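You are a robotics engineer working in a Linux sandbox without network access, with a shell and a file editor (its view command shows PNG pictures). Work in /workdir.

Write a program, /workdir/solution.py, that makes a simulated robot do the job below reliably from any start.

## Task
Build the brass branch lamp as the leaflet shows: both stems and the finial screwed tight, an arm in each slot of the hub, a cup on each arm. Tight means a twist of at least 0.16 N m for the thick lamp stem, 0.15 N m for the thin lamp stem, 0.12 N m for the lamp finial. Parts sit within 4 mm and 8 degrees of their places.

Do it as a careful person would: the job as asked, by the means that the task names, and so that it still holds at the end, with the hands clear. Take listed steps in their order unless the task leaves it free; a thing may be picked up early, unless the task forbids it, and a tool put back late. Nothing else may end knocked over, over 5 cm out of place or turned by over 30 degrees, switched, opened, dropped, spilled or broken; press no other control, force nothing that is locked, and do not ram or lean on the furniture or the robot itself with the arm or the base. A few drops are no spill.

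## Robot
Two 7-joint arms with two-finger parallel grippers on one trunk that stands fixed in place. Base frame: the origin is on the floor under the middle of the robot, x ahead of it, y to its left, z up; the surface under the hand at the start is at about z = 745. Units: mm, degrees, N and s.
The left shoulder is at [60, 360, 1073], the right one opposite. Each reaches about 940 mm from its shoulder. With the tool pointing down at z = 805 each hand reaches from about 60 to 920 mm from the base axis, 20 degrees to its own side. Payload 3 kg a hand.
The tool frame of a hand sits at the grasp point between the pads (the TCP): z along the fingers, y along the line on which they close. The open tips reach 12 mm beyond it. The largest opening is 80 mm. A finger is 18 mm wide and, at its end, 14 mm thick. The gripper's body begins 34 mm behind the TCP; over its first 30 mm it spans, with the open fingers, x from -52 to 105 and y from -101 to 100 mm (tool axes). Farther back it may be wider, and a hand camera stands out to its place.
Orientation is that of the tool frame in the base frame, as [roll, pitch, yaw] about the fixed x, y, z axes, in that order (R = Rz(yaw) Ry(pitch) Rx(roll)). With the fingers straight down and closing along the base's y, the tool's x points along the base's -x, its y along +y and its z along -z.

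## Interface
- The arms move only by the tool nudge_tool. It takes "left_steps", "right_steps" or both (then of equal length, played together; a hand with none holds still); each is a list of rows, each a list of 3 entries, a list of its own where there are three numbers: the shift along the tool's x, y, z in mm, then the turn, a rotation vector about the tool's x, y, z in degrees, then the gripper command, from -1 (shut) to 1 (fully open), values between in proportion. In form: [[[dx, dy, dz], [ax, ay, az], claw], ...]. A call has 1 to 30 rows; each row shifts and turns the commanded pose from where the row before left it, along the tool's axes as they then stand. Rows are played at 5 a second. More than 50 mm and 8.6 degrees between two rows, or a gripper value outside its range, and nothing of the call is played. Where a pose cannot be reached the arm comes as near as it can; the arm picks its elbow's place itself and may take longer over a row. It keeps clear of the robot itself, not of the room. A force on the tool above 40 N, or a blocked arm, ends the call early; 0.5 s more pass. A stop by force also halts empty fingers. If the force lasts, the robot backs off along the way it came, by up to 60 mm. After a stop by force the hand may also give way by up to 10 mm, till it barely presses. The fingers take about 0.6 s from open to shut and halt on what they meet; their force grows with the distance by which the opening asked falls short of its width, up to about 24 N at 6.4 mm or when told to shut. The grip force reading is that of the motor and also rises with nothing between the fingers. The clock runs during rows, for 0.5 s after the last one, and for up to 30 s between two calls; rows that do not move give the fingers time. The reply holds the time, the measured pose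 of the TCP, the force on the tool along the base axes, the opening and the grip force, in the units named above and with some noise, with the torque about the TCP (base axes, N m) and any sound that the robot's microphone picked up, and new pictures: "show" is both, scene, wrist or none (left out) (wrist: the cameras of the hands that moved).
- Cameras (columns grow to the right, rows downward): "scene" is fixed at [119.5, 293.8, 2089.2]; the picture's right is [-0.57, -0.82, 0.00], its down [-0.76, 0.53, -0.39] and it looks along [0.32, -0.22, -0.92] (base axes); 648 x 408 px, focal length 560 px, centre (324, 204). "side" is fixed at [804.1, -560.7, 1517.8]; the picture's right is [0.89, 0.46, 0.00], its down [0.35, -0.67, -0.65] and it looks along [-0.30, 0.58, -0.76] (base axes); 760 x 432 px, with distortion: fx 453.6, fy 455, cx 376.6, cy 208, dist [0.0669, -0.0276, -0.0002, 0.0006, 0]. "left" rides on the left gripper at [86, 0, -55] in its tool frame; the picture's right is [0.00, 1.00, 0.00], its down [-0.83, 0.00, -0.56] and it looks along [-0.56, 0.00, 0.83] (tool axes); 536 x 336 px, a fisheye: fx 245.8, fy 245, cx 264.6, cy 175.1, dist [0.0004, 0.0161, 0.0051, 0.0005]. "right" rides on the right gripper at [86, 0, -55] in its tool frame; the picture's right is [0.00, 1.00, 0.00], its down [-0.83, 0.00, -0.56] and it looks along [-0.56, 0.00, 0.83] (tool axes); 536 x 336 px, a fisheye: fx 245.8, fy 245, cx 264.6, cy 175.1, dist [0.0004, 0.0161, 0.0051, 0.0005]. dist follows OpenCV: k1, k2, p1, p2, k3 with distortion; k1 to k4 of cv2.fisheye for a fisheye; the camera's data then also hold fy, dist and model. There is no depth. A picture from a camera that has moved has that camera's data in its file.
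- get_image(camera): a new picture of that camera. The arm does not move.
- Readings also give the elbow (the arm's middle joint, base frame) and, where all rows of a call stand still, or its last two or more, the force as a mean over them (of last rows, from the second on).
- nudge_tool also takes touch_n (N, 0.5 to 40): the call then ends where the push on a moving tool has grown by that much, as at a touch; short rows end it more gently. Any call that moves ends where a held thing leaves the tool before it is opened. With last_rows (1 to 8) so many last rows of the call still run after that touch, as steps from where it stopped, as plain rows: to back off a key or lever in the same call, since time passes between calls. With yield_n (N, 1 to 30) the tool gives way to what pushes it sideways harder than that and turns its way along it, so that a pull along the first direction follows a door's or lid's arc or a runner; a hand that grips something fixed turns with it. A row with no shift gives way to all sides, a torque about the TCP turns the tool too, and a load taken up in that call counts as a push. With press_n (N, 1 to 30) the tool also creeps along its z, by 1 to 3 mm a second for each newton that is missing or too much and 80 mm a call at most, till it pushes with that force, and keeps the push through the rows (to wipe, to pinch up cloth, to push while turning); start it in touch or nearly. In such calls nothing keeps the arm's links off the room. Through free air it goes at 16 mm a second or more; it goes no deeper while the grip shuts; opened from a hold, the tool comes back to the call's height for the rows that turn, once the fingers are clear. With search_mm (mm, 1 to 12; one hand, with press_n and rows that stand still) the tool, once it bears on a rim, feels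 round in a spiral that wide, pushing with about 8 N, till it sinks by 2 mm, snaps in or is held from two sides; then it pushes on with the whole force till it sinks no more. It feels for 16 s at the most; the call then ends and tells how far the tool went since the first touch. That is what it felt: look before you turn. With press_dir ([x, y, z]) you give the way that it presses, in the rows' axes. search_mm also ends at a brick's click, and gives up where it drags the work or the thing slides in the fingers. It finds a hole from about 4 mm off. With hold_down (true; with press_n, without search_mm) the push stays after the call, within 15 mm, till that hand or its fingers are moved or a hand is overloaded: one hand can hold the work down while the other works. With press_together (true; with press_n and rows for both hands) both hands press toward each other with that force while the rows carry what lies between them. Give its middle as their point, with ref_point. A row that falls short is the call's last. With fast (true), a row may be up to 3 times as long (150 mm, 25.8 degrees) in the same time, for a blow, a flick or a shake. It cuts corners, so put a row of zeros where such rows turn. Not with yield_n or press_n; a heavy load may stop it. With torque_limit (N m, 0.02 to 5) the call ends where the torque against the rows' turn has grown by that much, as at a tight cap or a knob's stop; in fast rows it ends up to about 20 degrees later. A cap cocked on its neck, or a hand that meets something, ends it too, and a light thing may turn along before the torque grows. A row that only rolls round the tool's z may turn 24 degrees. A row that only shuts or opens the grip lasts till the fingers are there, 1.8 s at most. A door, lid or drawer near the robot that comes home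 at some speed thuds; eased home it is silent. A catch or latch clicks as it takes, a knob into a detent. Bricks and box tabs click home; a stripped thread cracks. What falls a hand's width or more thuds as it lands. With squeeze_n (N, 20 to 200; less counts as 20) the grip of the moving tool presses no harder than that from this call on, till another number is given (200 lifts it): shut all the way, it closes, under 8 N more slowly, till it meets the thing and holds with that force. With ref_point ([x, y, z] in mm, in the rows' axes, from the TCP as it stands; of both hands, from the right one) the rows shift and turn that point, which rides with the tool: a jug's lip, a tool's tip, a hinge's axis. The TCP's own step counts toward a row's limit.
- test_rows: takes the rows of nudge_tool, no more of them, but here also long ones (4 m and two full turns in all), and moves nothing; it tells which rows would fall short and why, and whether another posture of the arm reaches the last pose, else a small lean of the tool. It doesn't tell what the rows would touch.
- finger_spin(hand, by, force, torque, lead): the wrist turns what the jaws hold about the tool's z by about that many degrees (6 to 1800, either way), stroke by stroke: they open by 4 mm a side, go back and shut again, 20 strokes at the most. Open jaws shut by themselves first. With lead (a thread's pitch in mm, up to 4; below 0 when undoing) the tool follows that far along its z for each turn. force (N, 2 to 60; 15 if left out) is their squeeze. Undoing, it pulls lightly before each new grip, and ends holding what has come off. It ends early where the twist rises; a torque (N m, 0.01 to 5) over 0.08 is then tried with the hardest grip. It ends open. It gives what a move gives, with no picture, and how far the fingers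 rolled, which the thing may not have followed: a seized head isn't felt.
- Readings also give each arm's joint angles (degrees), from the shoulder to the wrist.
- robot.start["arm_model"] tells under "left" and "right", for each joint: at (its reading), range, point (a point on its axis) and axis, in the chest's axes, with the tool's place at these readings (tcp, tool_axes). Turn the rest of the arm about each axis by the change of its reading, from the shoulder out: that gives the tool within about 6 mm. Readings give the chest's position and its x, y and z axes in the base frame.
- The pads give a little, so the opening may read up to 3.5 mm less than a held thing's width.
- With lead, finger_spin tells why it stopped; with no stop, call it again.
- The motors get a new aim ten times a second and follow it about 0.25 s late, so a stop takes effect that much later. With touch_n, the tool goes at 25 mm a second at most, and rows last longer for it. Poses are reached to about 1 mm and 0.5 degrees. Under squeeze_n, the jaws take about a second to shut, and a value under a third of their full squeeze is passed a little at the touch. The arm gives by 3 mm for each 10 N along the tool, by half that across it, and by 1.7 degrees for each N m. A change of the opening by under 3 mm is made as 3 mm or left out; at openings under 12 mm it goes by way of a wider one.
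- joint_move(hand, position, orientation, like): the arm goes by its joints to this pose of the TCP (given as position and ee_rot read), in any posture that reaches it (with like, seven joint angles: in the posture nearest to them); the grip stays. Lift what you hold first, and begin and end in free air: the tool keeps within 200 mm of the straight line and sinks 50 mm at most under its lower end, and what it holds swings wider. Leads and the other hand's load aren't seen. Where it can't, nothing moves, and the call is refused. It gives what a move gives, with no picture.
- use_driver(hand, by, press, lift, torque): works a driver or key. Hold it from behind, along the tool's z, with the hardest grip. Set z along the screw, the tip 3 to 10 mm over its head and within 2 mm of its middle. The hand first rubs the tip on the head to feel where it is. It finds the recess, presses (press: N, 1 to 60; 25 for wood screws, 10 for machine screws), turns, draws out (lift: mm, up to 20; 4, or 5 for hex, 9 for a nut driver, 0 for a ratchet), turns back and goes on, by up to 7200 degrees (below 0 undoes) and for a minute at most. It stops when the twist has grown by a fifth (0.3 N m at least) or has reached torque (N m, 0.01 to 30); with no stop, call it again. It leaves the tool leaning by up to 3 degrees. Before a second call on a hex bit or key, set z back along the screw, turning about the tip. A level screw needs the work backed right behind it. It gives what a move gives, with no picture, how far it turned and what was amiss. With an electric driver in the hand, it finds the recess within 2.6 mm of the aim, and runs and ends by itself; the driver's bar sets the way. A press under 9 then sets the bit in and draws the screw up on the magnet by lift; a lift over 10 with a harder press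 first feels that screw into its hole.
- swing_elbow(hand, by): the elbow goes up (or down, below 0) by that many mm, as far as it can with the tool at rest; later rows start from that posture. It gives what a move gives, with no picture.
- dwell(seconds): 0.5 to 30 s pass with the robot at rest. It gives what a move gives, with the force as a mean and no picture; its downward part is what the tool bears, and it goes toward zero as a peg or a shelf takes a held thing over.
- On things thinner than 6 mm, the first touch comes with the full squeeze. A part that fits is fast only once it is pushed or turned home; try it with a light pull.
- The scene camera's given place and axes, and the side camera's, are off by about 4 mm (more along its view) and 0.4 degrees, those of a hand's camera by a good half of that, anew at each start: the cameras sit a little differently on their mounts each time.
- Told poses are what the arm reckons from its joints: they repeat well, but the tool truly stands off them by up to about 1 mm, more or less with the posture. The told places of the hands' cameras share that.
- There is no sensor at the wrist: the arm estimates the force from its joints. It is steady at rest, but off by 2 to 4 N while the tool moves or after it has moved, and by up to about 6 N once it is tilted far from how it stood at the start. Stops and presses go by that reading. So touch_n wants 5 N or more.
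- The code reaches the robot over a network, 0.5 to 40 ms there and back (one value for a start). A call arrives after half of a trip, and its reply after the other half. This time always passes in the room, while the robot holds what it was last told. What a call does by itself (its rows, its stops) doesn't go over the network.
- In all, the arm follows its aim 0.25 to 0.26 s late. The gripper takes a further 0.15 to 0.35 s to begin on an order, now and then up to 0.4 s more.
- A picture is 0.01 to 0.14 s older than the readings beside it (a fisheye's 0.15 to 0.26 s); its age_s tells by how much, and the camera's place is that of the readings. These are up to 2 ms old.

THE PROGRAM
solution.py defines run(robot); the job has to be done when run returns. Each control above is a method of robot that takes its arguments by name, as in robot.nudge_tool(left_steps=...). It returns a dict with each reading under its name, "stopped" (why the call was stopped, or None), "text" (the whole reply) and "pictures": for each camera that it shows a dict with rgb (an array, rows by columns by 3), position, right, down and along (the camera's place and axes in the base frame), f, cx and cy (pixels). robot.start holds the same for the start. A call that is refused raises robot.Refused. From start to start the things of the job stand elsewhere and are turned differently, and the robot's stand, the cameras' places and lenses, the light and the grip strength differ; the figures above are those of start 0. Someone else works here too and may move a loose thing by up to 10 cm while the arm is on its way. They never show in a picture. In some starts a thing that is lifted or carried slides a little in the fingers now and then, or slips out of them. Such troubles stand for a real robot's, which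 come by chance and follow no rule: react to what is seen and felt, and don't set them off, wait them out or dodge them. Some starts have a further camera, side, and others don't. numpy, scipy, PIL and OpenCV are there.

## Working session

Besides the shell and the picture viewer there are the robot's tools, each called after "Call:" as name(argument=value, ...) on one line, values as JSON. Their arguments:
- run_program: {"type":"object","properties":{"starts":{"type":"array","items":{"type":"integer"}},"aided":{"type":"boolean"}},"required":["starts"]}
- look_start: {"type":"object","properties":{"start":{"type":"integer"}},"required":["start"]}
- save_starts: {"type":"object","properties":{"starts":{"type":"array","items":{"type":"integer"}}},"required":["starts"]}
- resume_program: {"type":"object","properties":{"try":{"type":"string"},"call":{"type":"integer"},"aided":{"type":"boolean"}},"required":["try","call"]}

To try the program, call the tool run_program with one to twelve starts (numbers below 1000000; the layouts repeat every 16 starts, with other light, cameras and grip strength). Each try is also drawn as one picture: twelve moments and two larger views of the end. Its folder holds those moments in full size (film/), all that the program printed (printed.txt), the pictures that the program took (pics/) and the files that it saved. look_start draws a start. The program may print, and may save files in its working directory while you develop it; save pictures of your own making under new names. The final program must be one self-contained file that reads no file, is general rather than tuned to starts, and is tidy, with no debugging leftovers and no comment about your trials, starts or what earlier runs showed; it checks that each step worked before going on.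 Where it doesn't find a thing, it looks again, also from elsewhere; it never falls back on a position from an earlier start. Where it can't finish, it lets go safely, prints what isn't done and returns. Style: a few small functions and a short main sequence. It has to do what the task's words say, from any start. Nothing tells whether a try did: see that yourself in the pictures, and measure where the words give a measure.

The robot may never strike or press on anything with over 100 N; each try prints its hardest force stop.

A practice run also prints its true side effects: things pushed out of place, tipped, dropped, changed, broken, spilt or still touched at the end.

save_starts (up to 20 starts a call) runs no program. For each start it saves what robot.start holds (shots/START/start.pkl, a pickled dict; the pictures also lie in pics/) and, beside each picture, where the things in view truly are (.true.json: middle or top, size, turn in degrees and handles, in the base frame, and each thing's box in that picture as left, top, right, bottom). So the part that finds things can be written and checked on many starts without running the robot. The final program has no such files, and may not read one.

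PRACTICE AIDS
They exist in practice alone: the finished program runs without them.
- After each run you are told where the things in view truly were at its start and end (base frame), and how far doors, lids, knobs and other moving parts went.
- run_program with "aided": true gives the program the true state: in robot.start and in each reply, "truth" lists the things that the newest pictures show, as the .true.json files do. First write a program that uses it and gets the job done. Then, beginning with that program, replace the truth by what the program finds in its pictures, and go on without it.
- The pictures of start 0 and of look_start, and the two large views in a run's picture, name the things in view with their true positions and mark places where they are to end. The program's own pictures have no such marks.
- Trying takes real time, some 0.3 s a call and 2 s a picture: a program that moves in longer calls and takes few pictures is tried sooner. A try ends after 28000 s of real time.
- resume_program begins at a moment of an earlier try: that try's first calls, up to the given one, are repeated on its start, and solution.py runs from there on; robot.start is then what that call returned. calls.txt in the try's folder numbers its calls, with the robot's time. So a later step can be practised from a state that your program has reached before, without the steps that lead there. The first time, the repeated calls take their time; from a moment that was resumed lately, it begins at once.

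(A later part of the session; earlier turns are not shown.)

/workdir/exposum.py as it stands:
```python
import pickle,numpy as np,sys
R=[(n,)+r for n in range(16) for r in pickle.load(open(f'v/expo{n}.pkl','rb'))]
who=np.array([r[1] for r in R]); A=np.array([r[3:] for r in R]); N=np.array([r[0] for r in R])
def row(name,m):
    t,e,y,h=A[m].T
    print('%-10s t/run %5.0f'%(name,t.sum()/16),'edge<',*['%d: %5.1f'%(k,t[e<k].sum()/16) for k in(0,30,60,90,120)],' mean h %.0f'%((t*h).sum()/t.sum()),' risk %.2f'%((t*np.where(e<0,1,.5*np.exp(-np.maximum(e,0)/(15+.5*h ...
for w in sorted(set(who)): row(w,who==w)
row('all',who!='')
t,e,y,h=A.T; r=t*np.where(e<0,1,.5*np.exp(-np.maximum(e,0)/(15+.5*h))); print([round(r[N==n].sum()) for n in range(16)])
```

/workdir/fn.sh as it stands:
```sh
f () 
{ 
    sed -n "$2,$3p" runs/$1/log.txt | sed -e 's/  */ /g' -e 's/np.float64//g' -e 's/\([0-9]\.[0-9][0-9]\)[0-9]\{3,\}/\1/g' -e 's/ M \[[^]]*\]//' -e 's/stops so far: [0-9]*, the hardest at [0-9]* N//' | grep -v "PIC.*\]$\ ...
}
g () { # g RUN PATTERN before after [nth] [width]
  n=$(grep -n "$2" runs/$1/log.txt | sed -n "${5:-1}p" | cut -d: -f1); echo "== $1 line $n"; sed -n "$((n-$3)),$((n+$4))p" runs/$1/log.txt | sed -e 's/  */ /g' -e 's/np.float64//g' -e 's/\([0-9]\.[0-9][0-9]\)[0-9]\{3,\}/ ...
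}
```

```bash
cd /workdir; ls runs | tail -12; for r in runs/039*; do echo "== $r"; grep -n "TROUBLE\|UNEXP\|DROP" $r/log.txt | cut -c1-150; done; cat x_drop.py
```

```text
038_start124
038_start125
038_start126
038_start127
039_start128
039_start129
039_start130
039_start131
039_start133
039_start134
039_start137
039_start138
== runs/039_start128
645:TROUBLE the arm has slipped out
926:TESTDROP arm share 0.78 [629.9  18.1 902.4] yaw -119.1 tilt 0.1
933:TROUBLE the arm has slipped out
1378:TESTDROP cup share 0.62 [564.7 117.5 914.7] yaw -11.0 tilt 0.1
1385:TROUBLE the cup has slipped out
1635:TESTDROP cup share 0.49 [631.6 -13.1 921.8] yaw 61.5 tilt 1.3
1642:TROUBLE the cup has slipped out
1722:TROUBLE no cup can be taken
1800:TROUBLE no cup can be taken
1878:TROUBLE no cup can be taken
1956:TROUBLE no cup can be taken
== runs/039_start129
180:TROUBLE the hub is not where it was
645:TROUBLE the arm has slipped out
990:TROUBLE the arm is not seen in the fingers
1135:TESTDROP arm share 0.27 [650.6  -3.5 925.2] yaw -120.2 tilt 0.5
1142:TROUBLE the arm has slipped out
1595:TESTDROP cup share 0.79 [560.4 110.2 907.4] yaw -12.4 tilt 0.7
1602:TROUBLE the cup has slipped out
1848:TESTDROP cup share 0.52 [628.1 -16.2 919. ] yaw 60.0 tilt 1.5
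1855:TROUBLE the cup has slipped out
== runs/039_start130
345:TROUBLE the finial is not where it was
1020:TROUBLE no hand can seat the arm
1160:TESTDROP arm share 0.38 [633.4  50.  918.7] yaw -126.7 tilt 0.2
1167:TROUBLE the arm has slipped out
1656:TESTDROP cup share 0.35 [744.8 120.1 926.7] yaw -162.5 tilt 0.2
1663:TROUBLE the cup has slipped out
1886:TROUBLE no cup can be taken
1978:TROUBLE the cup was not gripped
2114:TROUBLE the left arm was stopped on its way
2349:TROUBLE a cup lay under the branches
2628:TESTDROP cup share 0.62 [692.   35.1 915.2] yaw 161.7 tilt 0.2
2635:TROUBLE the cup has slipped out
2716:TROUBLE no cup can be taken
2843:TROUBLE the right arm was stopped on its way
== runs/039_start131
82:TROUBLE the thick stem is not where it was
302:TROUBLE the thin stem has slipped out
970:TESTDROP arm share 0.82 [582.   14.8 901.9] yaw -107.9 tilt 0.2
977:TROUBLE the arm has slipped out
1206:TROUBLE the arm does not go in
1643:TROUBLE the cup has slipped out
1750:TESTDROP cup share 0.13 [502.   42.2 938. ] yaw -0.7 tilt 0.6
1757:TROUBLE the cup has slipped out
1993:TESTDROP cup share 0.55 [595.7  10.2 918. ] yaw 108.0 tilt 3.6
2000:TROUBLE the cup has slipped out
2088:TROUBLE the cup is not where it was
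2237:TROUBLE the cup has slipped out
== runs/039_start133
78:TROUBLE the thick stem is not where it was
758:TROUBLE the arm does not go in
1104:TESTDROP arm share 0.47 [599.6 152.2 915.4] yaw 108.5 tilt 1.5
1111:TROUBLE the arm has slipped out
1588:TESTDROP cup share 0.10 [499.4 130.1 937.4] yaw 1.3 tilt 1.1
1595:TROUBLE the cup has slipped out
1813:TROUBLE the cup is not where it was
2006:TROUBLE a cup lay under the branches
2395:TESTDROP cup share 0.67 [583.2 -14.6 913.7] yaw 73.1 tilt 0.4
2402:TROUBLE the cup has slipped out
== runs/039_start134
375:TROUBLE the finial has slipped out
938:TESTDROP arm share 0.85 [624.8 -31.8 901.2] yaw -108.3 tilt 0.2
945:TROUBLE the arm has slipped out
1124:TROUBLE the arm was not handed over
1572:TESTDROP cup share 0.87 [544.5  20.5 902.8] yaw -1.4 tilt 0.4
1579:TROUBLE the cup has slipped out
1838:TESTDROP cup share 0.40 [638.8 -71.8 927.2] yaw 71.4 tilt 1.2
1845:TROUBLE the cup has slipped out
1946:TROUBLE the arm was not gripped
== runs/039_start137
804:TESTDROP arm share 0.67 [645.4  47.1 906.2] yaw 108.3 tilt 0.8
811:TROUBLE the arm has slipped out
1320:TESTDROP cup share 0.14 [556.4 -72.9 937.1] yaw 0.2 tilt 1.1
1327:TROUBLE the cup has slipped out
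1523:TROUBLE the right arm was stopped on its way
1637:TESTDROP cup share 0.93 [ 623.2 -107.3  900.2] yaw -73.3 tilt 0.5
1644:TROUBLE the cup has slipped out
== runs/039_start138
228:TROUBLE the thin stem has slipped out
867:TESTDROP arm share 0.99 [572.9 -26.6 894.8] yaw -108.6 tilt 0.1
875:TROUBLE the arm has slipped out
994:TROUBLE the arm was not gripped
1114:TROUBLE the arm was not gripped
1229:TROUBLE the arm was not gripped
1315:TROUBLE the arm was not gripped
1442:TROUBLE the arm is not where it was
1571:TROUBLE the arm is not where it was
1695:TROUBLE the arm was not gripped
_insert=insert; _seat=seat; DROPS={(ARM,9),(CUP,13),(CUP,15)}; _B=[]
def seat(bench,hand,place):
    _B[:]=[bench]; return _seat(bench,hand,place)
def insert(hand,goal,look):
    shape=hand.part.shape; key=(shape,len(_B[0].lamp))
    if key in DROPS:
        DROPS.remove(key); share=np.random.default_rng(int(abs(hand.pose[:3,3].sum())*100)).uniform(.1,1)
        hand.move(between(hand.aim,goal@shift(0,0,shape.entry+HOVER)@hand.grasp,share),15)
        log('TESTDROP',shape.name,'share %.2f'%share,brief(hand.part.pose)); print('test drop',shape.name,'%.2f'%share)
        hand.grip(hand.width+14); hand.play(still=3); hand.move(hand.aim@BACK[2]); hand.grip(0)
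        raise hand.mishap()
    return _insert(hand,goal,look)
_N=[0]
def on_trouble(bench):
    _N[0]+=1
    if _N[0]>10 or _B and _B[0].missing(CUP)+_B[0].missing(ARM)>0 and _N[1:]==[len(_B[0].lamp)]*2: raise SystemExit('too many troubles')
    _N[1:]=(_N[1:]+[len(bench.lamp)])[-2:]
```

```bash
cd /workdir; . ./fn.sh; f 039_start130 985 1025 200; echo ....; g 039_start129 "TROUBLE the arm is not seen" 40 2 1 190
```

```text
 hold arm support 0.79 151 change [ 1. 0.3 -0.4] [ 0.5 -0.7 0.7]
 arm [ 670.9 70.8 1070.7] yaw 0.4 tilt 1.2
 #496 r t1157.6 [ 634.4 21. 1039. ] [-4.9, 77.6, 85.9] F [-4.4 -0.1 1.7] w 23.2 0.1 q [ 16 31 2 108 110 88 -143] 
 #497 r t1159.9 [ 633.7 65. 1048.5] [-4.7, 77.6, 86.0] F [-4.8 0.6 2. ] w 23.2 0.1 q [ 18 32 4 105 112 84 -142] 
 #498 r t1161.1 [ 633.5 65. 1048.5] [-4.9, 77.6, 85.9] F [-5.5 0.8 2.4] w 9.2 35.0 q [ 18 32 4 105 112 84 -142] 
 width 9.2 nominal 9.5
 #499 l t1162.2 [ 703.4 76.2 1090.6] [77.1, -89.7, 12.7] F [ 0.8 -3.1 -3.1] w 18.9 0.1 q [-2 29 11 98 90 80 53] 
 #500 l t1164.1 [ 703.3 136.5 1090.6] [75.6, -89.7, 14.1] F [ 0.2 -3.5 -1.9] w 18.9 0.1 q [ -6 28 9 100 88 86 53] 
 hold arm support 0.82 172 change [ 1.8 -0.4 -1.7] [1.1 0.4 0.8]
 arm [ 671.8 69.2 1067.9] yaw -0.2 tilt 0.3
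handover right to hold 9 cost 30.8 [670.8 -70. 970. ] yaw 0.0 tilt 0.0
 #503 l t1169.0 [ 486.5 419. 1070.7] [-179.8, 0.1, -119.7] F [-0.3 -2.4 -2.5] w 18.9 0.1 q [ -8 -20 0 140 0 60 52] 
 #504 r t1171.2 [632.3 -74. 950.3] [-5.9, 78.0, 85.1] F [-4.2 2.4 3.1] w 9.2 35.2 q [ 8 39 -1 109 102 98 -150] 
 #505 l t1174.2 [ 602.9 -69.1 1021.2] [-179.6, 45.3, -179.6] F [ 0.1 -2.3 -2.8] w 18.9 0.0 q [ 38 18 2 111 -67 31 94] 
 hold arm support 0.71 96 change [-0.8 0.3 0.5] [ 0.1 0.1 -0.1]
 arm [670.2 -69.4 970.7] yaw -0.2 tilt 0.4
 #508 l t1177.4 [ 616.4 -68.5 1011.5] [-179.6, 45.3, 179.9] F [ 0.9 -1.7 -2.3] w 18.9 0.1 q [ 38 20 2 109 -68 29 94] 
 #509 l t1180.7 [646.7 -69.3 979.5] [-179.6, 45.3, 179.9] F [-0.5 -2.9 -2.7] w 18.9 0.1 q [ 39 27 -2 104 -69 26 95] 
 #510 l t1181.8 [646.7 -69.3 979.5] [-179.7, 45.3, 180.0] F [-0.4 -3. -2.6] w 3.9 35.0 q [ 39 27 -2 104 -68 27 95] 
 width 3.9 nominal 4.2
 #511 r t1182.9 [632.6 -74.4 950.3] [-6.0, 78.1, 85.3] F [-5.1 1. 2.5] w 23.2 0.1 q [ 8 39 -1 109 102 98 -149] 
 #512 r t1184.0 [ 634.5 -132.9 938.4] [-6.1, 78.1, 85.2] F [-4.3 2.2 2.3] w 23.2 0.1 q [ 6 41 -6 109 98 103 -150] 
 hold arm support 0.89 207 change [-0. 0.1 -0. ] [ 0.2 -0.5 0. ]
 arm [670.3 -69.4 970.9] yaw -0.4 tilt 0.8
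TROUBLE no hand can seat the arm
 #515 l t1186.3 [646.8 -69.4 979.3] [-179.6, 45.3, 179.9] F [ 0. -2.1 -2.8] w 3.9 35.2 q [ 39 27 -2 104 -69 26 95] 
 #516 r t1187.2 [ 634.6 -133. 938.1] [-6.0, 78.1, 85.3] F [-4.5 2.2 2.2] w 23.2 0.1 q [ 6 41 -6 109 98 103 -150] 
put down [628.4 -71.1 766.9] yaw 0.0 tilt 14.0 1.57 -2.58
 #517 r t1190.5 [ 566.6 -420. 1070.2] [-180.0, 0.1, -38.0] F [ 0.6 -0.1 1.6] w 23.2 0.1 q [ -2 -6 -4 126 0 60 -148] 
....
== 039_start129 line 990
 seated? arm support 0.63 43 [ 0.2 0.3 -0. ] [0.3 0.6 0.5]
 arm [640.9 136.6 870.2] yaw 96.4 tilt 0.7
 #448 l t1066.7 [637.7 167.9 931.9] [-179.5, 21.2, 96.2] F [ 1.5 0.1 -1.5] w 17.6 0.0 q [ 15 18 0 118 32 41 -92] 
CHECKPOINT call 448 lamp 9 YAWS []
fetch arm [618.1 28.5 870.2] yaw -120.1 tilt 0.0 direct [array([42.9, 42.9, 43.2, 44.2, inf]), array([3.6, 3.4, 3.3, 3.4, 3. ])]
 strained 13
pick arm right hold 51 cost 48.9 [612.8 275.4 758.6] yaw -140.0 tilt 89.9
 #449 l t1069.3 [ 486. 420.4 1071.6] [179.7, 0.4, 95.5] F [ 1.8 -0.4 -1.4] w 17.6 0.1 q [ -7 -20 -1 140 0 60 -93] 
 #450 r t1071.1 [ 575.7 55.6 1088.3] [-179.7, 21.9, -164.7] F [-2.1 0.2 1.3] w 79.9 0.0 q [ 13 11 29 109 -22 43 39] 
 #451 r t1074.9 [ 566.9 263.2 1019.1] [-169.0, -1.4, -36.0] F [-0.3 0.2 2.3] w 79.9 0.0 q [ 50 46 2 60 -2 63 -92] 
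 #452 r t1076.0 [566.6 264. 830.2] [-168.9, -1.3, -36.1] F [-1.6 0.9 1.8] w 79.9 0.0 q [ 49 59 3 65 -4 45 -91] 
 #453 r PIC 140
 see support 0.92 moved ((0.78), (0.48))
 arm [613.2 274.7 758.5] yaw -140.5 tilt 89.9
 strained 6
 #454 r t1078.4 [572. 267.3 793.8] [-169.1, -1.3, -36.4] F [-3. 0.2 2.2] w 19.8 0.1 q [ 49 65 3 60 -5 44 -90] 
 #455 r t1080.6 [573.8 269.9 776.8] [-169.2, -1.3, -36.4] F [-2.2 1.2 3.4] w 19.8 0.1 q [ 49 68 3 56 -5 45 -90] stopped in row 8 (right hand): the force on the tool changed by as muc 
 #456 r t1082.1 [575.1 271.6 769.2] [-169.2, -1.3, -37.0] F [-0.4 0.9 3.9] w 19.8 0.1 q [ 49 70 3 54 -5 45 -90] stopped in row 3 (right hand): the force on the tool changed by as muc 
 short 0.4 low True
 #457 r t1083.2 [574. 270.2 768.4] [-169.5, -1.2, -37.5] F [-4.7 -4.6 3.5] w 5.0 43.8 q [ 49 70 3 54 -5 45 -90] 
 width 5.0 nominal 6.0
 #458 r t1084.4 [575.6 271.1 804.4] [-169.2, -1.3, -37.0] F [1.8 0.1 2. ] w 4.3 44.1 q [ 49 66 3 57 -5 47 -90] 
 #459 r PIC 141
 hold arm support 0.05 -172 change [0.2 0.2 1. ] [-0.4 -0.1 0.9]
 arm [612.5 284.5 803.3] yaw -126.8 tilt 90.8
handover right to hold 21 cost 30.2 [ 616. 190. 1070.] yaw 180.0 tilt 0.0
 #460 r t1087.5 [575.5 271.1 914.8] [-169.2, -1.3, -37.0] F [-0.9 1.1 1.4] w 4.7 44.1 q [ 48 55 4 60 -5 55 -90] 
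 #461 r t1089.8 [532.6 240.3 989. ] [-171.7, 52.2, -53.5] F [-1.3 -2.5 -1.5] w 4.7 44.1 q [ 40 39 4 83 60 58 -114] 
 #462 r t1093.1 [ 584.3 182.4 1091. ] [143.8, 89.3, -126.1] F [-3.6 0.2 -0.4] w 4.7 44.4 q [ 24 27 15 100 109 57 -134] 
 #463 r t1094.2 [ 583.6 182.8 1091.2] [146.7, 89.3, -123.2] F [-0.5 -1.5 0. ] w 4.7 43.7 q [ 35 26 2 101 113 61 -133] 
 #464 l t1096.0 [ 534.1 303.6 1018.3] [-155.4, 47.0, 104.1] F [ 1.9 2.1 -1.5] w 17.6 0.0 q [ -7 6 -3 124 44 84 -116] 
 #465 l t1099.9 [ 653. 255.8 1036.1] [-0.5, 77.7, -90.2] F [ 1.3 5. -0.9] w 17.6 0.0 q [ -16 32 5 108 88 105 -139] 
 #466 r PIC 142
 #467 l PIC 143
 hold arm support 0.11 -312 change [ 1.3 -0.3 -0.2] [ 0.8 -1.1 -0.7]
 arm [ 615.4 190.4 1069.5] yaw -179.9 tilt 0.4
TROUBLE the arm is not seen in the fingers
 #468 l t1102.7 [ 653.1 256. 1035.9] [-1.0, 77.7, -90.6] F [ 1.2 4.8 -0.8] w 17.6 0.0 q [ -16 32 5 108 88 105 -139] 
 #469 r t1103.6 [ 584. 182.7 1091.1] [-170.3, 89.4, -80.2] F [-1.8 -1.4 -0.4] w 4.7 44.0 q [ 35 26 2 101 113 61 -133] 
```

```bash
cd /workdir; sed -n 780,1160p runs/039_start130/log.txt | grep "^fetch\|^pick\|^handover\|^put down\|^seat\|TROUBLE\|strained" | cut -c1-170; echo; sed -n 1656,2900p runs/039_start130/log.txt | grep "^fetch\|^pick\|^handover\|^put down\|^seat\|TROUBLE\|strained\|TESTDROP\|stopped in" | sed -e 's/  */ /g' | cut -c1-150
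```

```text
handover left to hold 21 cost 40.1 [ 670.8   70.  1070. ] yaw 0.0 tilt 0.0
handover right to hold 50 cost 46.1 [ 670.8   70.  1070. ] yaw 0.0 tilt 0.0
handover left to hold 21 cost 37.3 [ 670.8   70.  1070. ] yaw 0.0 tilt 0.0
handover right to hold 50 cost 46.1 [ 670.8   70.  1070. ] yaw 0.0 tilt 0.0
handover left to hold 21 cost 37.3 [ 670.8   70.  1070. ] yaw 0.0 tilt 0.0
handover right to hold 50 cost 46.2 [ 670.8   70.  1070. ] yaw 0.0 tilt 0.0
handover left to hold 21 cost 37.1 [ 670.8   70.  1070. ] yaw 0.0 tilt 0.0
handover right to hold 50 cost 46.1 [ 670.8   70.  1070. ] yaw 0.0 tilt 0.0
handover left to hold 21 cost 37.3 [ 670.8   70.  1070. ] yaw 0.0 tilt 0.0
handover right to hold 9 cost 30.8 [670.8 -70.  970. ] yaw 0.0 tilt 0.0
TROUBLE no hand can seat the arm
put down [628.4 -71.1 766.9] yaw 0.0 tilt 14.0 1.5793778980771893 -2.584093898239996
fetch arm [611.4  83.2 870.2] yaw -126.8 tilt 0.0 direct [array([38.4, 38.4, 38.9, 40.1,  inf]), array([3.7, 3.8, 2.9, 3.1, 3.1])]
pick arm left hold 9 cost 28.1 [627.2 -71.5 766.9] yaw -0.1 tilt 13.9
handover left to hold 2 cost 14.2 [ 670.8 -170.   890. ] yaw -90.0 tilt 0.0
seat arm right [611.4  83.2 870.2] yaw -126.8 tilt 0.0

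TESTDROP cup share 0.35 [744.8 120.1 926.7] yaw -162.5 tilt 0.2
TROUBLE the cup has slipped out
fetch cup [732.2 157. 882.2] yaw -162.8 tilt 0.0 direct [array([2.1]), array([inf])]
pick cup right hold 0 cost 27.7 [ 738.6 -238.3 752.8] yaw 30.6 tilt 0.1
put down [ 582.8 -121.1 753. ] yaw 9.0 tilt 0.0 0.33685497694287664 -2.999996079070258
pick cup left hold 0 cost 15.6 [ 582.8 -121.1 753. ] yaw 9.0 tilt 0.0
seat cup left [732.2 157. 882.2] yaw -162.8 tilt 0.0
fetch cup [592. 58.5 882.2] yaw -126.8 tilt 0.0 direct [array([48.4]), array([3.2])]
pick cup right hold 0 cost 16.7 [ 745. -144.5 752.8] yaw -4.8 tilt 0.0
seat cup right [592. 58.5 882.2] yaw 53.2 tilt 0.0
fetch cup [698.5 56.1 882.2] yaw -54.8 tilt 0.0 direct [array([47.9]), array([3.2])]
 strained 0
 strained 0
 strained 0
 strained 0
TROUBLE no cup can be taken
fetch cup [698.1 56.5 882.2] yaw -54.8 tilt 0.0 direct [array([47.9]), array([3.2])]
 strained 0
 strained 0
 strained 0
 strained 2
pick cup left hold 0 cost 7.0 [732.1 156.7 882.2] yaw -162.8 tilt 0.0
 #953 l t1862.8 [744.1 166.1 917.3] [-179.9, -0.3, 4.9] F [ 0.5 -3.1 -0.8] M [0.27, 0.16, 0.04] w 55.7 0.1 q [ 13 38 3 87 -3 55 -158] stopped in row 9
 #954 l t1864.2 [744.2 166.4 916.3] [179.8, 0.0, 5.1] F [ 1.7 -2. 0.7] M [0.04, 0.25, 0.19] w 55.7 0.7 q [ 13 38 4 86 -2 56 -158] stopped in row 4 (le
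TROUBLE the cup was not gripped
fetch cup [698.2 56.7 882.2] yaw -54.8 tilt 0.0 direct [array([47.9]), array([3.2])]
 strained 0
 strained 0
 strained 0
 strained 3
pick cup left hold 0 cost 7.0 [732.2 156.8 882.2] yaw -162.8 tilt 0.0
put down [604.8 -96.1 753. ] yaw 144.0 tilt 0.0 0.20180585920225624 -2.9999727384709804
 #1002 l t1939.5 [604.2 -96.3 779.1] [-179.7, 0.6, -35.9] F [-0.9 -1.8 -1.4] M [0.16, 0.14, 0.01] w 42.3 34.7 q [ 38 51 3 85 -3 45 -174] stopped in ro
 strained 0
pick arm left hold 1 cost 5.8 [701.7 147.3 870.2] yaw 17.2 tilt 0.0
 #1010 l t1949.3 [708.2 162.2 889.1] [-180.0, 27.8, 0.4] F [ 1. -2.6 -0.1] M [0.22, 0.29, -0.12] w 18.4 0.1 q [ 14 55 1 58 6 94 -166] stopped in row 5
 #1011 l t1950.3 [708.2 162.4 889.1] [-180.0, 27.8, 0.4] F [ 0.4 -2.7 0.4] M [0.26, 0.18, -0.1] w 18.4 0.0 q [ 14 55 1 58 6 94 -166] stopped in row 3 
TROUBLE the left arm was stopped on its way
fetch cup [732.3 156.7 882.2] yaw -162.8 tilt 0.0 direct [array([2.1]), array([inf])]
pick cup left hold 0 cost 15.6 [604.4 -95.2 752.6] yaw 38.2 tilt 0.1
seat cup left [732.3 156.7 882.2] yaw -162.8 tilt 0.0
fetch cup [697.9 56.9 882.2] yaw -54.8 tilt 0.0 direct [array([47.8]), array([3.2])]
 strained 0
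 strained 0
 strained 0
 strained 2
pick cup left hold 0 cost 7.0 [732. 157.1 882.2] yaw -162.8 tilt 0.0
put down [604.8 -96.1 753. ] yaw -126.0 tilt 0.0 0.19721205515436016 -2.9999851264653468
 #1086 l t2057.4 [605. -96.5 779.7] [-179.9, -0.2, 53.7] F [ 0. -2.7 -2.1] M [0.27, 0.13, 0.18] w 42.6 35.1 q [ 38 51 2 85 -3 44 -85] stopped in row 1
 #1087 l t2058.7 [604.6 -96.3 779.6] [179.8, -0.3, 54.3] F [-0.3 -1.8 -2.2] M [0.26, 0.12, 0.05] w 42.6 35.0 q [ 38 51 2 86 -3 43 -84] stopped in row 
 strained 0
pick arm left hold 1 cost 5.8 [701.4 147.6 870.2] yaw 17.2 tilt 0.0
put down [560.8 455.6 774.3] yaw 90.0 tilt 2.0 0.42358762543818396 -2.7815326714807984
 #1100 l t2080.6 [561.3 468.7 775.8] [180.0, 22.0, 90.1] F [-0.5 -3.1 -3.9] M [0.16, 0.16, 0.14] w 3.9 35.1 q [ -19 29 3 127 35 36 -137] stopped in ro
 strained 2
pick cup left hold 0 cost 16.3 [742.7 120. 752.9] yaw -13.8 tilt 0.1
 strained 3
put down [ 560.8 -196.1 753. ] yaw -171.0 tilt 0.0 0.3319883371467802 -2.361626668657224
TROUBLE a cup lay under the branches
fetch arm [702. 146.5 870.2] yaw 17.2 tilt 0.0 direct [array([2.7, 2.3, 4.1, inf, inf]), array([inf, inf, inf, inf, inf])]
pick arm left hold 6 cost 34.0 [561.7 452.7 766.9] yaw 90.1 tilt 14.0
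handover left to hold 11 cost 21.2 [670.8 -70. 890. ] yaw 90.0 tilt 0.0
handover right to hold 1 cost 11.5 [ 670.8 -170. 890. ] yaw 90.0 tilt 0.0
seat arm left [702. 146.5 870.2] yaw 17.2 tilt 0.0
fetch cup [732.7 156.8 882.2] yaw -162.8 tilt 0.0 direct [array([2.]), array([inf])]
pick cup left hold 0 cost 15.5 [ 561.5 -196.7 752.9] yaw 38.8 tilt 0.0
seat cup left [732.7 156.8 882.2] yaw -162.8 tilt 0.0
fetch cup [698.1 57. 882.2] yaw -54.8 tilt 0.0 direct [array([47.8]), array([3.2])]
pick cup right hold 0 cost 16.7 [603.5 -96.6 752.5] yaw 22.7 tilt 0.1
seat cup right [698.1 57. 882.2] yaw 161.2 tilt 0.0
TESTDROP cup share 0.62 [692. 35.1 915.2] yaw 161.7 tilt 0.2
TROUBLE the cup has slipped out
fetch cup [697.9 56.6 882.2] yaw 161.2 tilt 0.0 direct [array([47.9]), array([3.2])]
 strained 0
 strained 0
 strained 0
 strained 0
TROUBLE no cup can be taken
fetch cup [698.2 56.9 882.2] yaw 161.2 tilt 0.0 direct [array([47.9]), array([3.2])]
 strained 0
 strained 0
 strained 0
 strained 21
pick cup left hold 0 cost 7.0 [592.4 58.4 882.2] yaw 53.2 tilt 0.0
put down [ 560.8 -146.1 753. ] yaw 144.0 tilt 0.0 0.17015465955772235 -2.9999833406375958
 strained 0
pick arm right hold 2 cost 6.2 [611.6 84. 870.2] yaw -126.8 tilt 0.0
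 strained 32
TROUBLE the right arm was stopped on its way
```

```bash
cd /workdir; . ./fn.sh; g 039_start130 "TROUBLE the left arm was stopped" 18 1 1 230; g 039_start130 "TROUBLE the right arm was stopped" 16 1 1 230;  g 039_start130 "TROUBLE the cup was not gripped" 14 1 1 200
```

```text
== 039_start130 line 2114
 #1001 l t1935.6 [604.4 -96. 819. ] [-180.0, 0.0, -35.9] F [ 0.9 -2.3 -2.5] w 42.3 35.1 q [ 37 47 4 87 -4 47 -174] 
 #1002 l t1939.5 [604.2 -96.3 779.1] [-179.7, 0.6, -35.9] F [-0.9 -1.8 -1.4] w 42.3 34.7 q [ 38 51 3 85 -3 45 -174] stopped in row 15 (left hand): the force on the tool changed by as muc 
 #1003 l t1940.2 [605.4 -95.8 779.1] [179.5, 0.3, -36.4] F [-1.5 -2.7 0.8] w 42.3 34.4 q [ 37 51 3 85 -3 44 -175] 
 #1004 l t1941.2 [605.5 -95.6 776.5] [179.9, 0.0, -36.5] F [-0.3 -2.2 -2.7] w 56.4 0.1 q [ 38 52 3 85 -3 44 -175] 
 #1005 l t1942.3 [605. -95.5 835.9] [179.9, 0.0, -36.4] F [ 0. -2.3 -2.2] w 56.4 0.0 q [ 37 45 4 87 -4 48 -175] 
 strained 0
pick arm left hold 1 cost 5.8 [701.7 147.3 870.2] yaw 17.2 tilt 0.0
 #1006 l t1944.0 [ 684.9 34.8 1025.6] [179.8, 0.0, -36.4] F [-1.6 -3.2 -0.8] w 56.4 0.0 q [ 24 30 5 82 -2 67 -188] 
 #1007 l t1945.5 [735.3 157.8 925.4] [-180.0, 23.9, 17.3] F [-0.5 -2.6 -2.6] w 56.4 0.0 q [ 13 54 0 55 12 92 -151] 
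 #1008 l PIC 294
 see support 0.52 moved ((16.39), (16.80))
 arm [689.1 157.9 870.3] yaw 0.4 tilt 0.1
 #1009 l t1947.7 [710.8 162.2 893.3] [-179.9, 28.1, 0.3] F [-0.5 -1.2 -1.9] w 18.4 0.0 q [ 14 56 1 55 6 96 -166] 
 #1010 l t1949.3 [708.2 162.2 889.1] [-180.0, 27.8, 0.4] F [ 1. -2.6 -0.1] w 18.4 0.1 q [ 14 55 1 58 6 94 -166] stopped in row 5 (left hand): the force on the tool changed by as much 
 #1011 l t1950.3 [708.2 162.4 889.1] [-180.0, 27.8, 0.4] F [ 0.4 -2.7 0.4] w 18.4 0.0 q [ 14 55 1 58 6 94 -166] stopped in row 3 (left hand): the force on the tool changed by as much 
 short 20.0 low False
 #1012 l t1951.6 [731.5 162.6 932.6] [-180.0, 27.8, 0.4] F [ 0.2 -2.2 -1.8] w 18.4 0.0 q [ 13 69 2 26 5 112 -164] left hand out of reach, approached as far as the arm can: row 3 (row 3: the arm is stretched; short by 11.0 mm and 0
TROUBLE the left arm was stopped on its way
 #1013 l t1952.5 [731.1 162.8 932.5] [-180.0, 27.9, 0.4] F [ 0.2 -2.8 -1.7] w 18.4 0.1 q [ 13 69 2 26 5 112 -164] 
== 039_start130 line 2843
 #1328 r PIC 386
 see support 0.62 moved ((11.71), (22.01))
 arm [608.8 95.4 870.3] yaw -104.8 tilt 0.0
 #1329 r t2447.0 [669.3 -75.6 924.9] [-179.9, 28.0, -126.8] F [-1.5 0.2 0.5] w 14.0 0.1 q [ 49 27 -25 113 57 27 -73] 
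 #1330 r t2448.5 [598. 53. 919.5] [-179.8, 40.2, -104.6] F [-2. -0.1 0.1] w 14.0 0.0 q [ 35 26 2 112 71 24 -101] 
 #1331 r PIC 387
 see support 0.58 moved ((11.27), (32.17))
 arm [614.5 85.7 870.3] yaw -72.6 tilt 0.1
 strained 32
 #1332 r t2450.7 [615.7 43.6 921.4] [-168.9, 32.9, -72.4] F [-2.1 0.5 1.8] w 14.0 0.1 q [ 33 28 0 107 53 36 -113] 
 #1333 r PIC 388
 see support 0.59 moved ((12.54), (35.07))
 arm [602.1 87.4 870.4] yaw -107.7 tilt 0.2
 #1334 r t2452.8 [599.2 59.9 906.4] [-179.9, 40.7, -108.0] F [ 0.2 -11.7 27. ] w 17.2 0.1 q [ 34 28 5 111 74 20 -102] 
TROUBLE the right arm was stopped on its way
Traceback (most recent call last):
== 039_start130 line 1978
 strained 2
pick cup left hold 0 cost 7.0 [732.1 156.7 882.2] yaw -162.8 tilt 0.0
 #949 r t1854.9 [ 487.8 -419.9 1070.5] [-179.9, -0.2, -159.6] F [-1. -0.3 1.1] w 56.6 0.2 q [ -7 -20 0 140 0 60 -28] 
 #950 l t1858.5 [732.4 156.9 968. ] [179.9, 0.1, 17.2] F [ 0.3 -1.9 -2.6] w 79.6 0.0 q [ 16 33 1 87 -1 60 -146] 
 #951 l PIC 278
 see support 0.73 moved ((15.22), (23.73))
 cup [744. 166.3 882.2] yaw -139.1 tilt 0.0
 #952 l t1860.5 [743.6 166.3 933.2] [-179.8, -0.3, 4.8] F [-0.3 -1.8 -2. ] w 55.7 0.2 q [ 13 36 3 86 -3 57 -158] 
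 #953 l t1862.8 [744.1 166.1 917.3] [-179.9, -0.3, 4.9] F [ 0.5 -3.1 -0.8] w 55.7 0.1 q [ 13 38 3 87 -3 55 -158] stopped in row 9 (left hand): the force on the tool changed by as much 
 #954 l t1864.2 [744.2 166.4 916.3] [179.8, 0.0, 5.1] F [ 1.7 -2. 0.7] w 55.7 0.7 q [ 13 38 4 86 -2 56 -158] stopped in row 4 (left hand): the force on the tool changed by as much 
 short 8.1 low False
 #955 l t1865.3 [744.2 166.6 975.1] [-180.0, 0.0, 5.0] F [ 0.5 -2.8 -3.6] w 55.7 0.1 q [ 12 34 4 84 -3 62 -158] 
TROUBLE the cup was not gripped
 #956 l t1866.2 [744.1 166.2 975.6] [-180.0, 0.0, 5.0] F [-0.1 -3. -2.1] w 55.7 0.1 q [ 12 34 4 84 -3 62 -158] 
```

```bash
cd /workdir; for t in t1[0-9].py t2[0-2].py holdstat.py; do echo "== $t: $(head -3 $t | cut -c1-160 | tr '\n' ' ')"; done; cat allexpo.sh; cat ed.py
```

```text
== t10.py: from t9 import * cams,st=cams_of('runs/024_start11/state230.pkl'); R='024_start11' def arm(p,yaw): return shift(*p)@turn(Z,yaw) 
== t11.py: from mock import * ims=[] for n,c in ((2,(560,230)),(2,(550,370)),(4,(500,315)),(4,(640,325)),(10,(530,280)),(12,(680,360)),(7,(590,-230)),(1,(560,200))): 
== t12.py: from t9 import * run=sys.argv[1] cams,st=cams_of(glob.glob(f'runs/{run}/state*.pkl')[0]) 
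== t13.py: from t9 import * cams,st=cams_of('runs/026_start22/state25.pkl') v=loadview('runs/026_start22/pics/025_right',cams['right']) 
== t14.py: """re-run survey offline on saved runs; prints supports and errors""" from t9 import * def resurvey(run): 
== t15.py: from t9 import * R='027_start11'; cams,st=cams_of('runs/027_start11/state534.pkl') H=tool([557.1,35.6,902.4],[179.3,0.9,174.9]) 
== t16.py: import mock,dev from mock import * m=Mock(11); patch(m) 
== t17.py: from t9 import * run='034_start45' cams,st=cams_of(sorted(glob.glob(f'runs/{run}/state*.pkl'))[0]) 
== t18.py: from t9 import * def nums(s): return [float(x) for x in re.findall(r'-?\d+\.?\d*(?:e-?\d+)?',s)] items=[] 
== t19.py: import mock,sys,dev from mock import * n=int(sys.argv[1]); m=Mock(n); patch(m); b=dev.Bench(m); b.board=m.board 
== t20.py: from dev import * import re st=pickle.load(open('shots/0/start.pkl','rb')); C={k[0]:Chain(st,k) for k in('left','right')} 
== t21.py: import re,sys,glob,numpy as np from scipy.spatial.transform import Rotation as Ro np.set_printoptions(precision=2,suppress=True,linewidth=200) 
== t22.py: """mock: the last cup (or arm) ends under the branches""" import mock,sys,dev,traceback from mock import * 
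== holdstat.py: import re,sys,glob,numpy as np def nums(s): return [float(x) for x in re.findall(r'-?\d+\.?\d*(?:e-?\d+)?',s)] for d in sorted(sum((glob.glob('runs/%s_start*'%r) for r in sys.argv[1:]),[])): 
export OMP_NUM_THREADS=1 OPENBLAS_NUM_THREADS=1
(MLOG=v/m1.log python3 expo.py ${1:-0 1 2 3 4 5 6 7} > v/o1.txt 2>&1 &  MLOG=v/m2.log python3 expo.py ${2:-8 9 10 11 12 13 14 15} > v/o2.txt 2>&1; wait); cat v/o1.txt v/o2.txt | grep -v "lamp is built" | sed 's/  */ /g' | cut -c1-200; grep -c "lamp is built" v/o1.txt v/o2.txt; python3 exposum.py
def sub(f,a,b,n=1):
    f='/workdir/src/'+f; s=open(f).read(); assert s.count(a)>=1,(f,a); open(f,'w').write(s.replace(a,b) if n==0 else s.replace(a,b,n))
def cut(f,a,b,new):
    f='/workdir/src/'+f; s=open(f).read(); i=s.index(a); j=s.index(b,i) if b else len(s); open(f,'w').write(s[:i]+new+s[j:])
```

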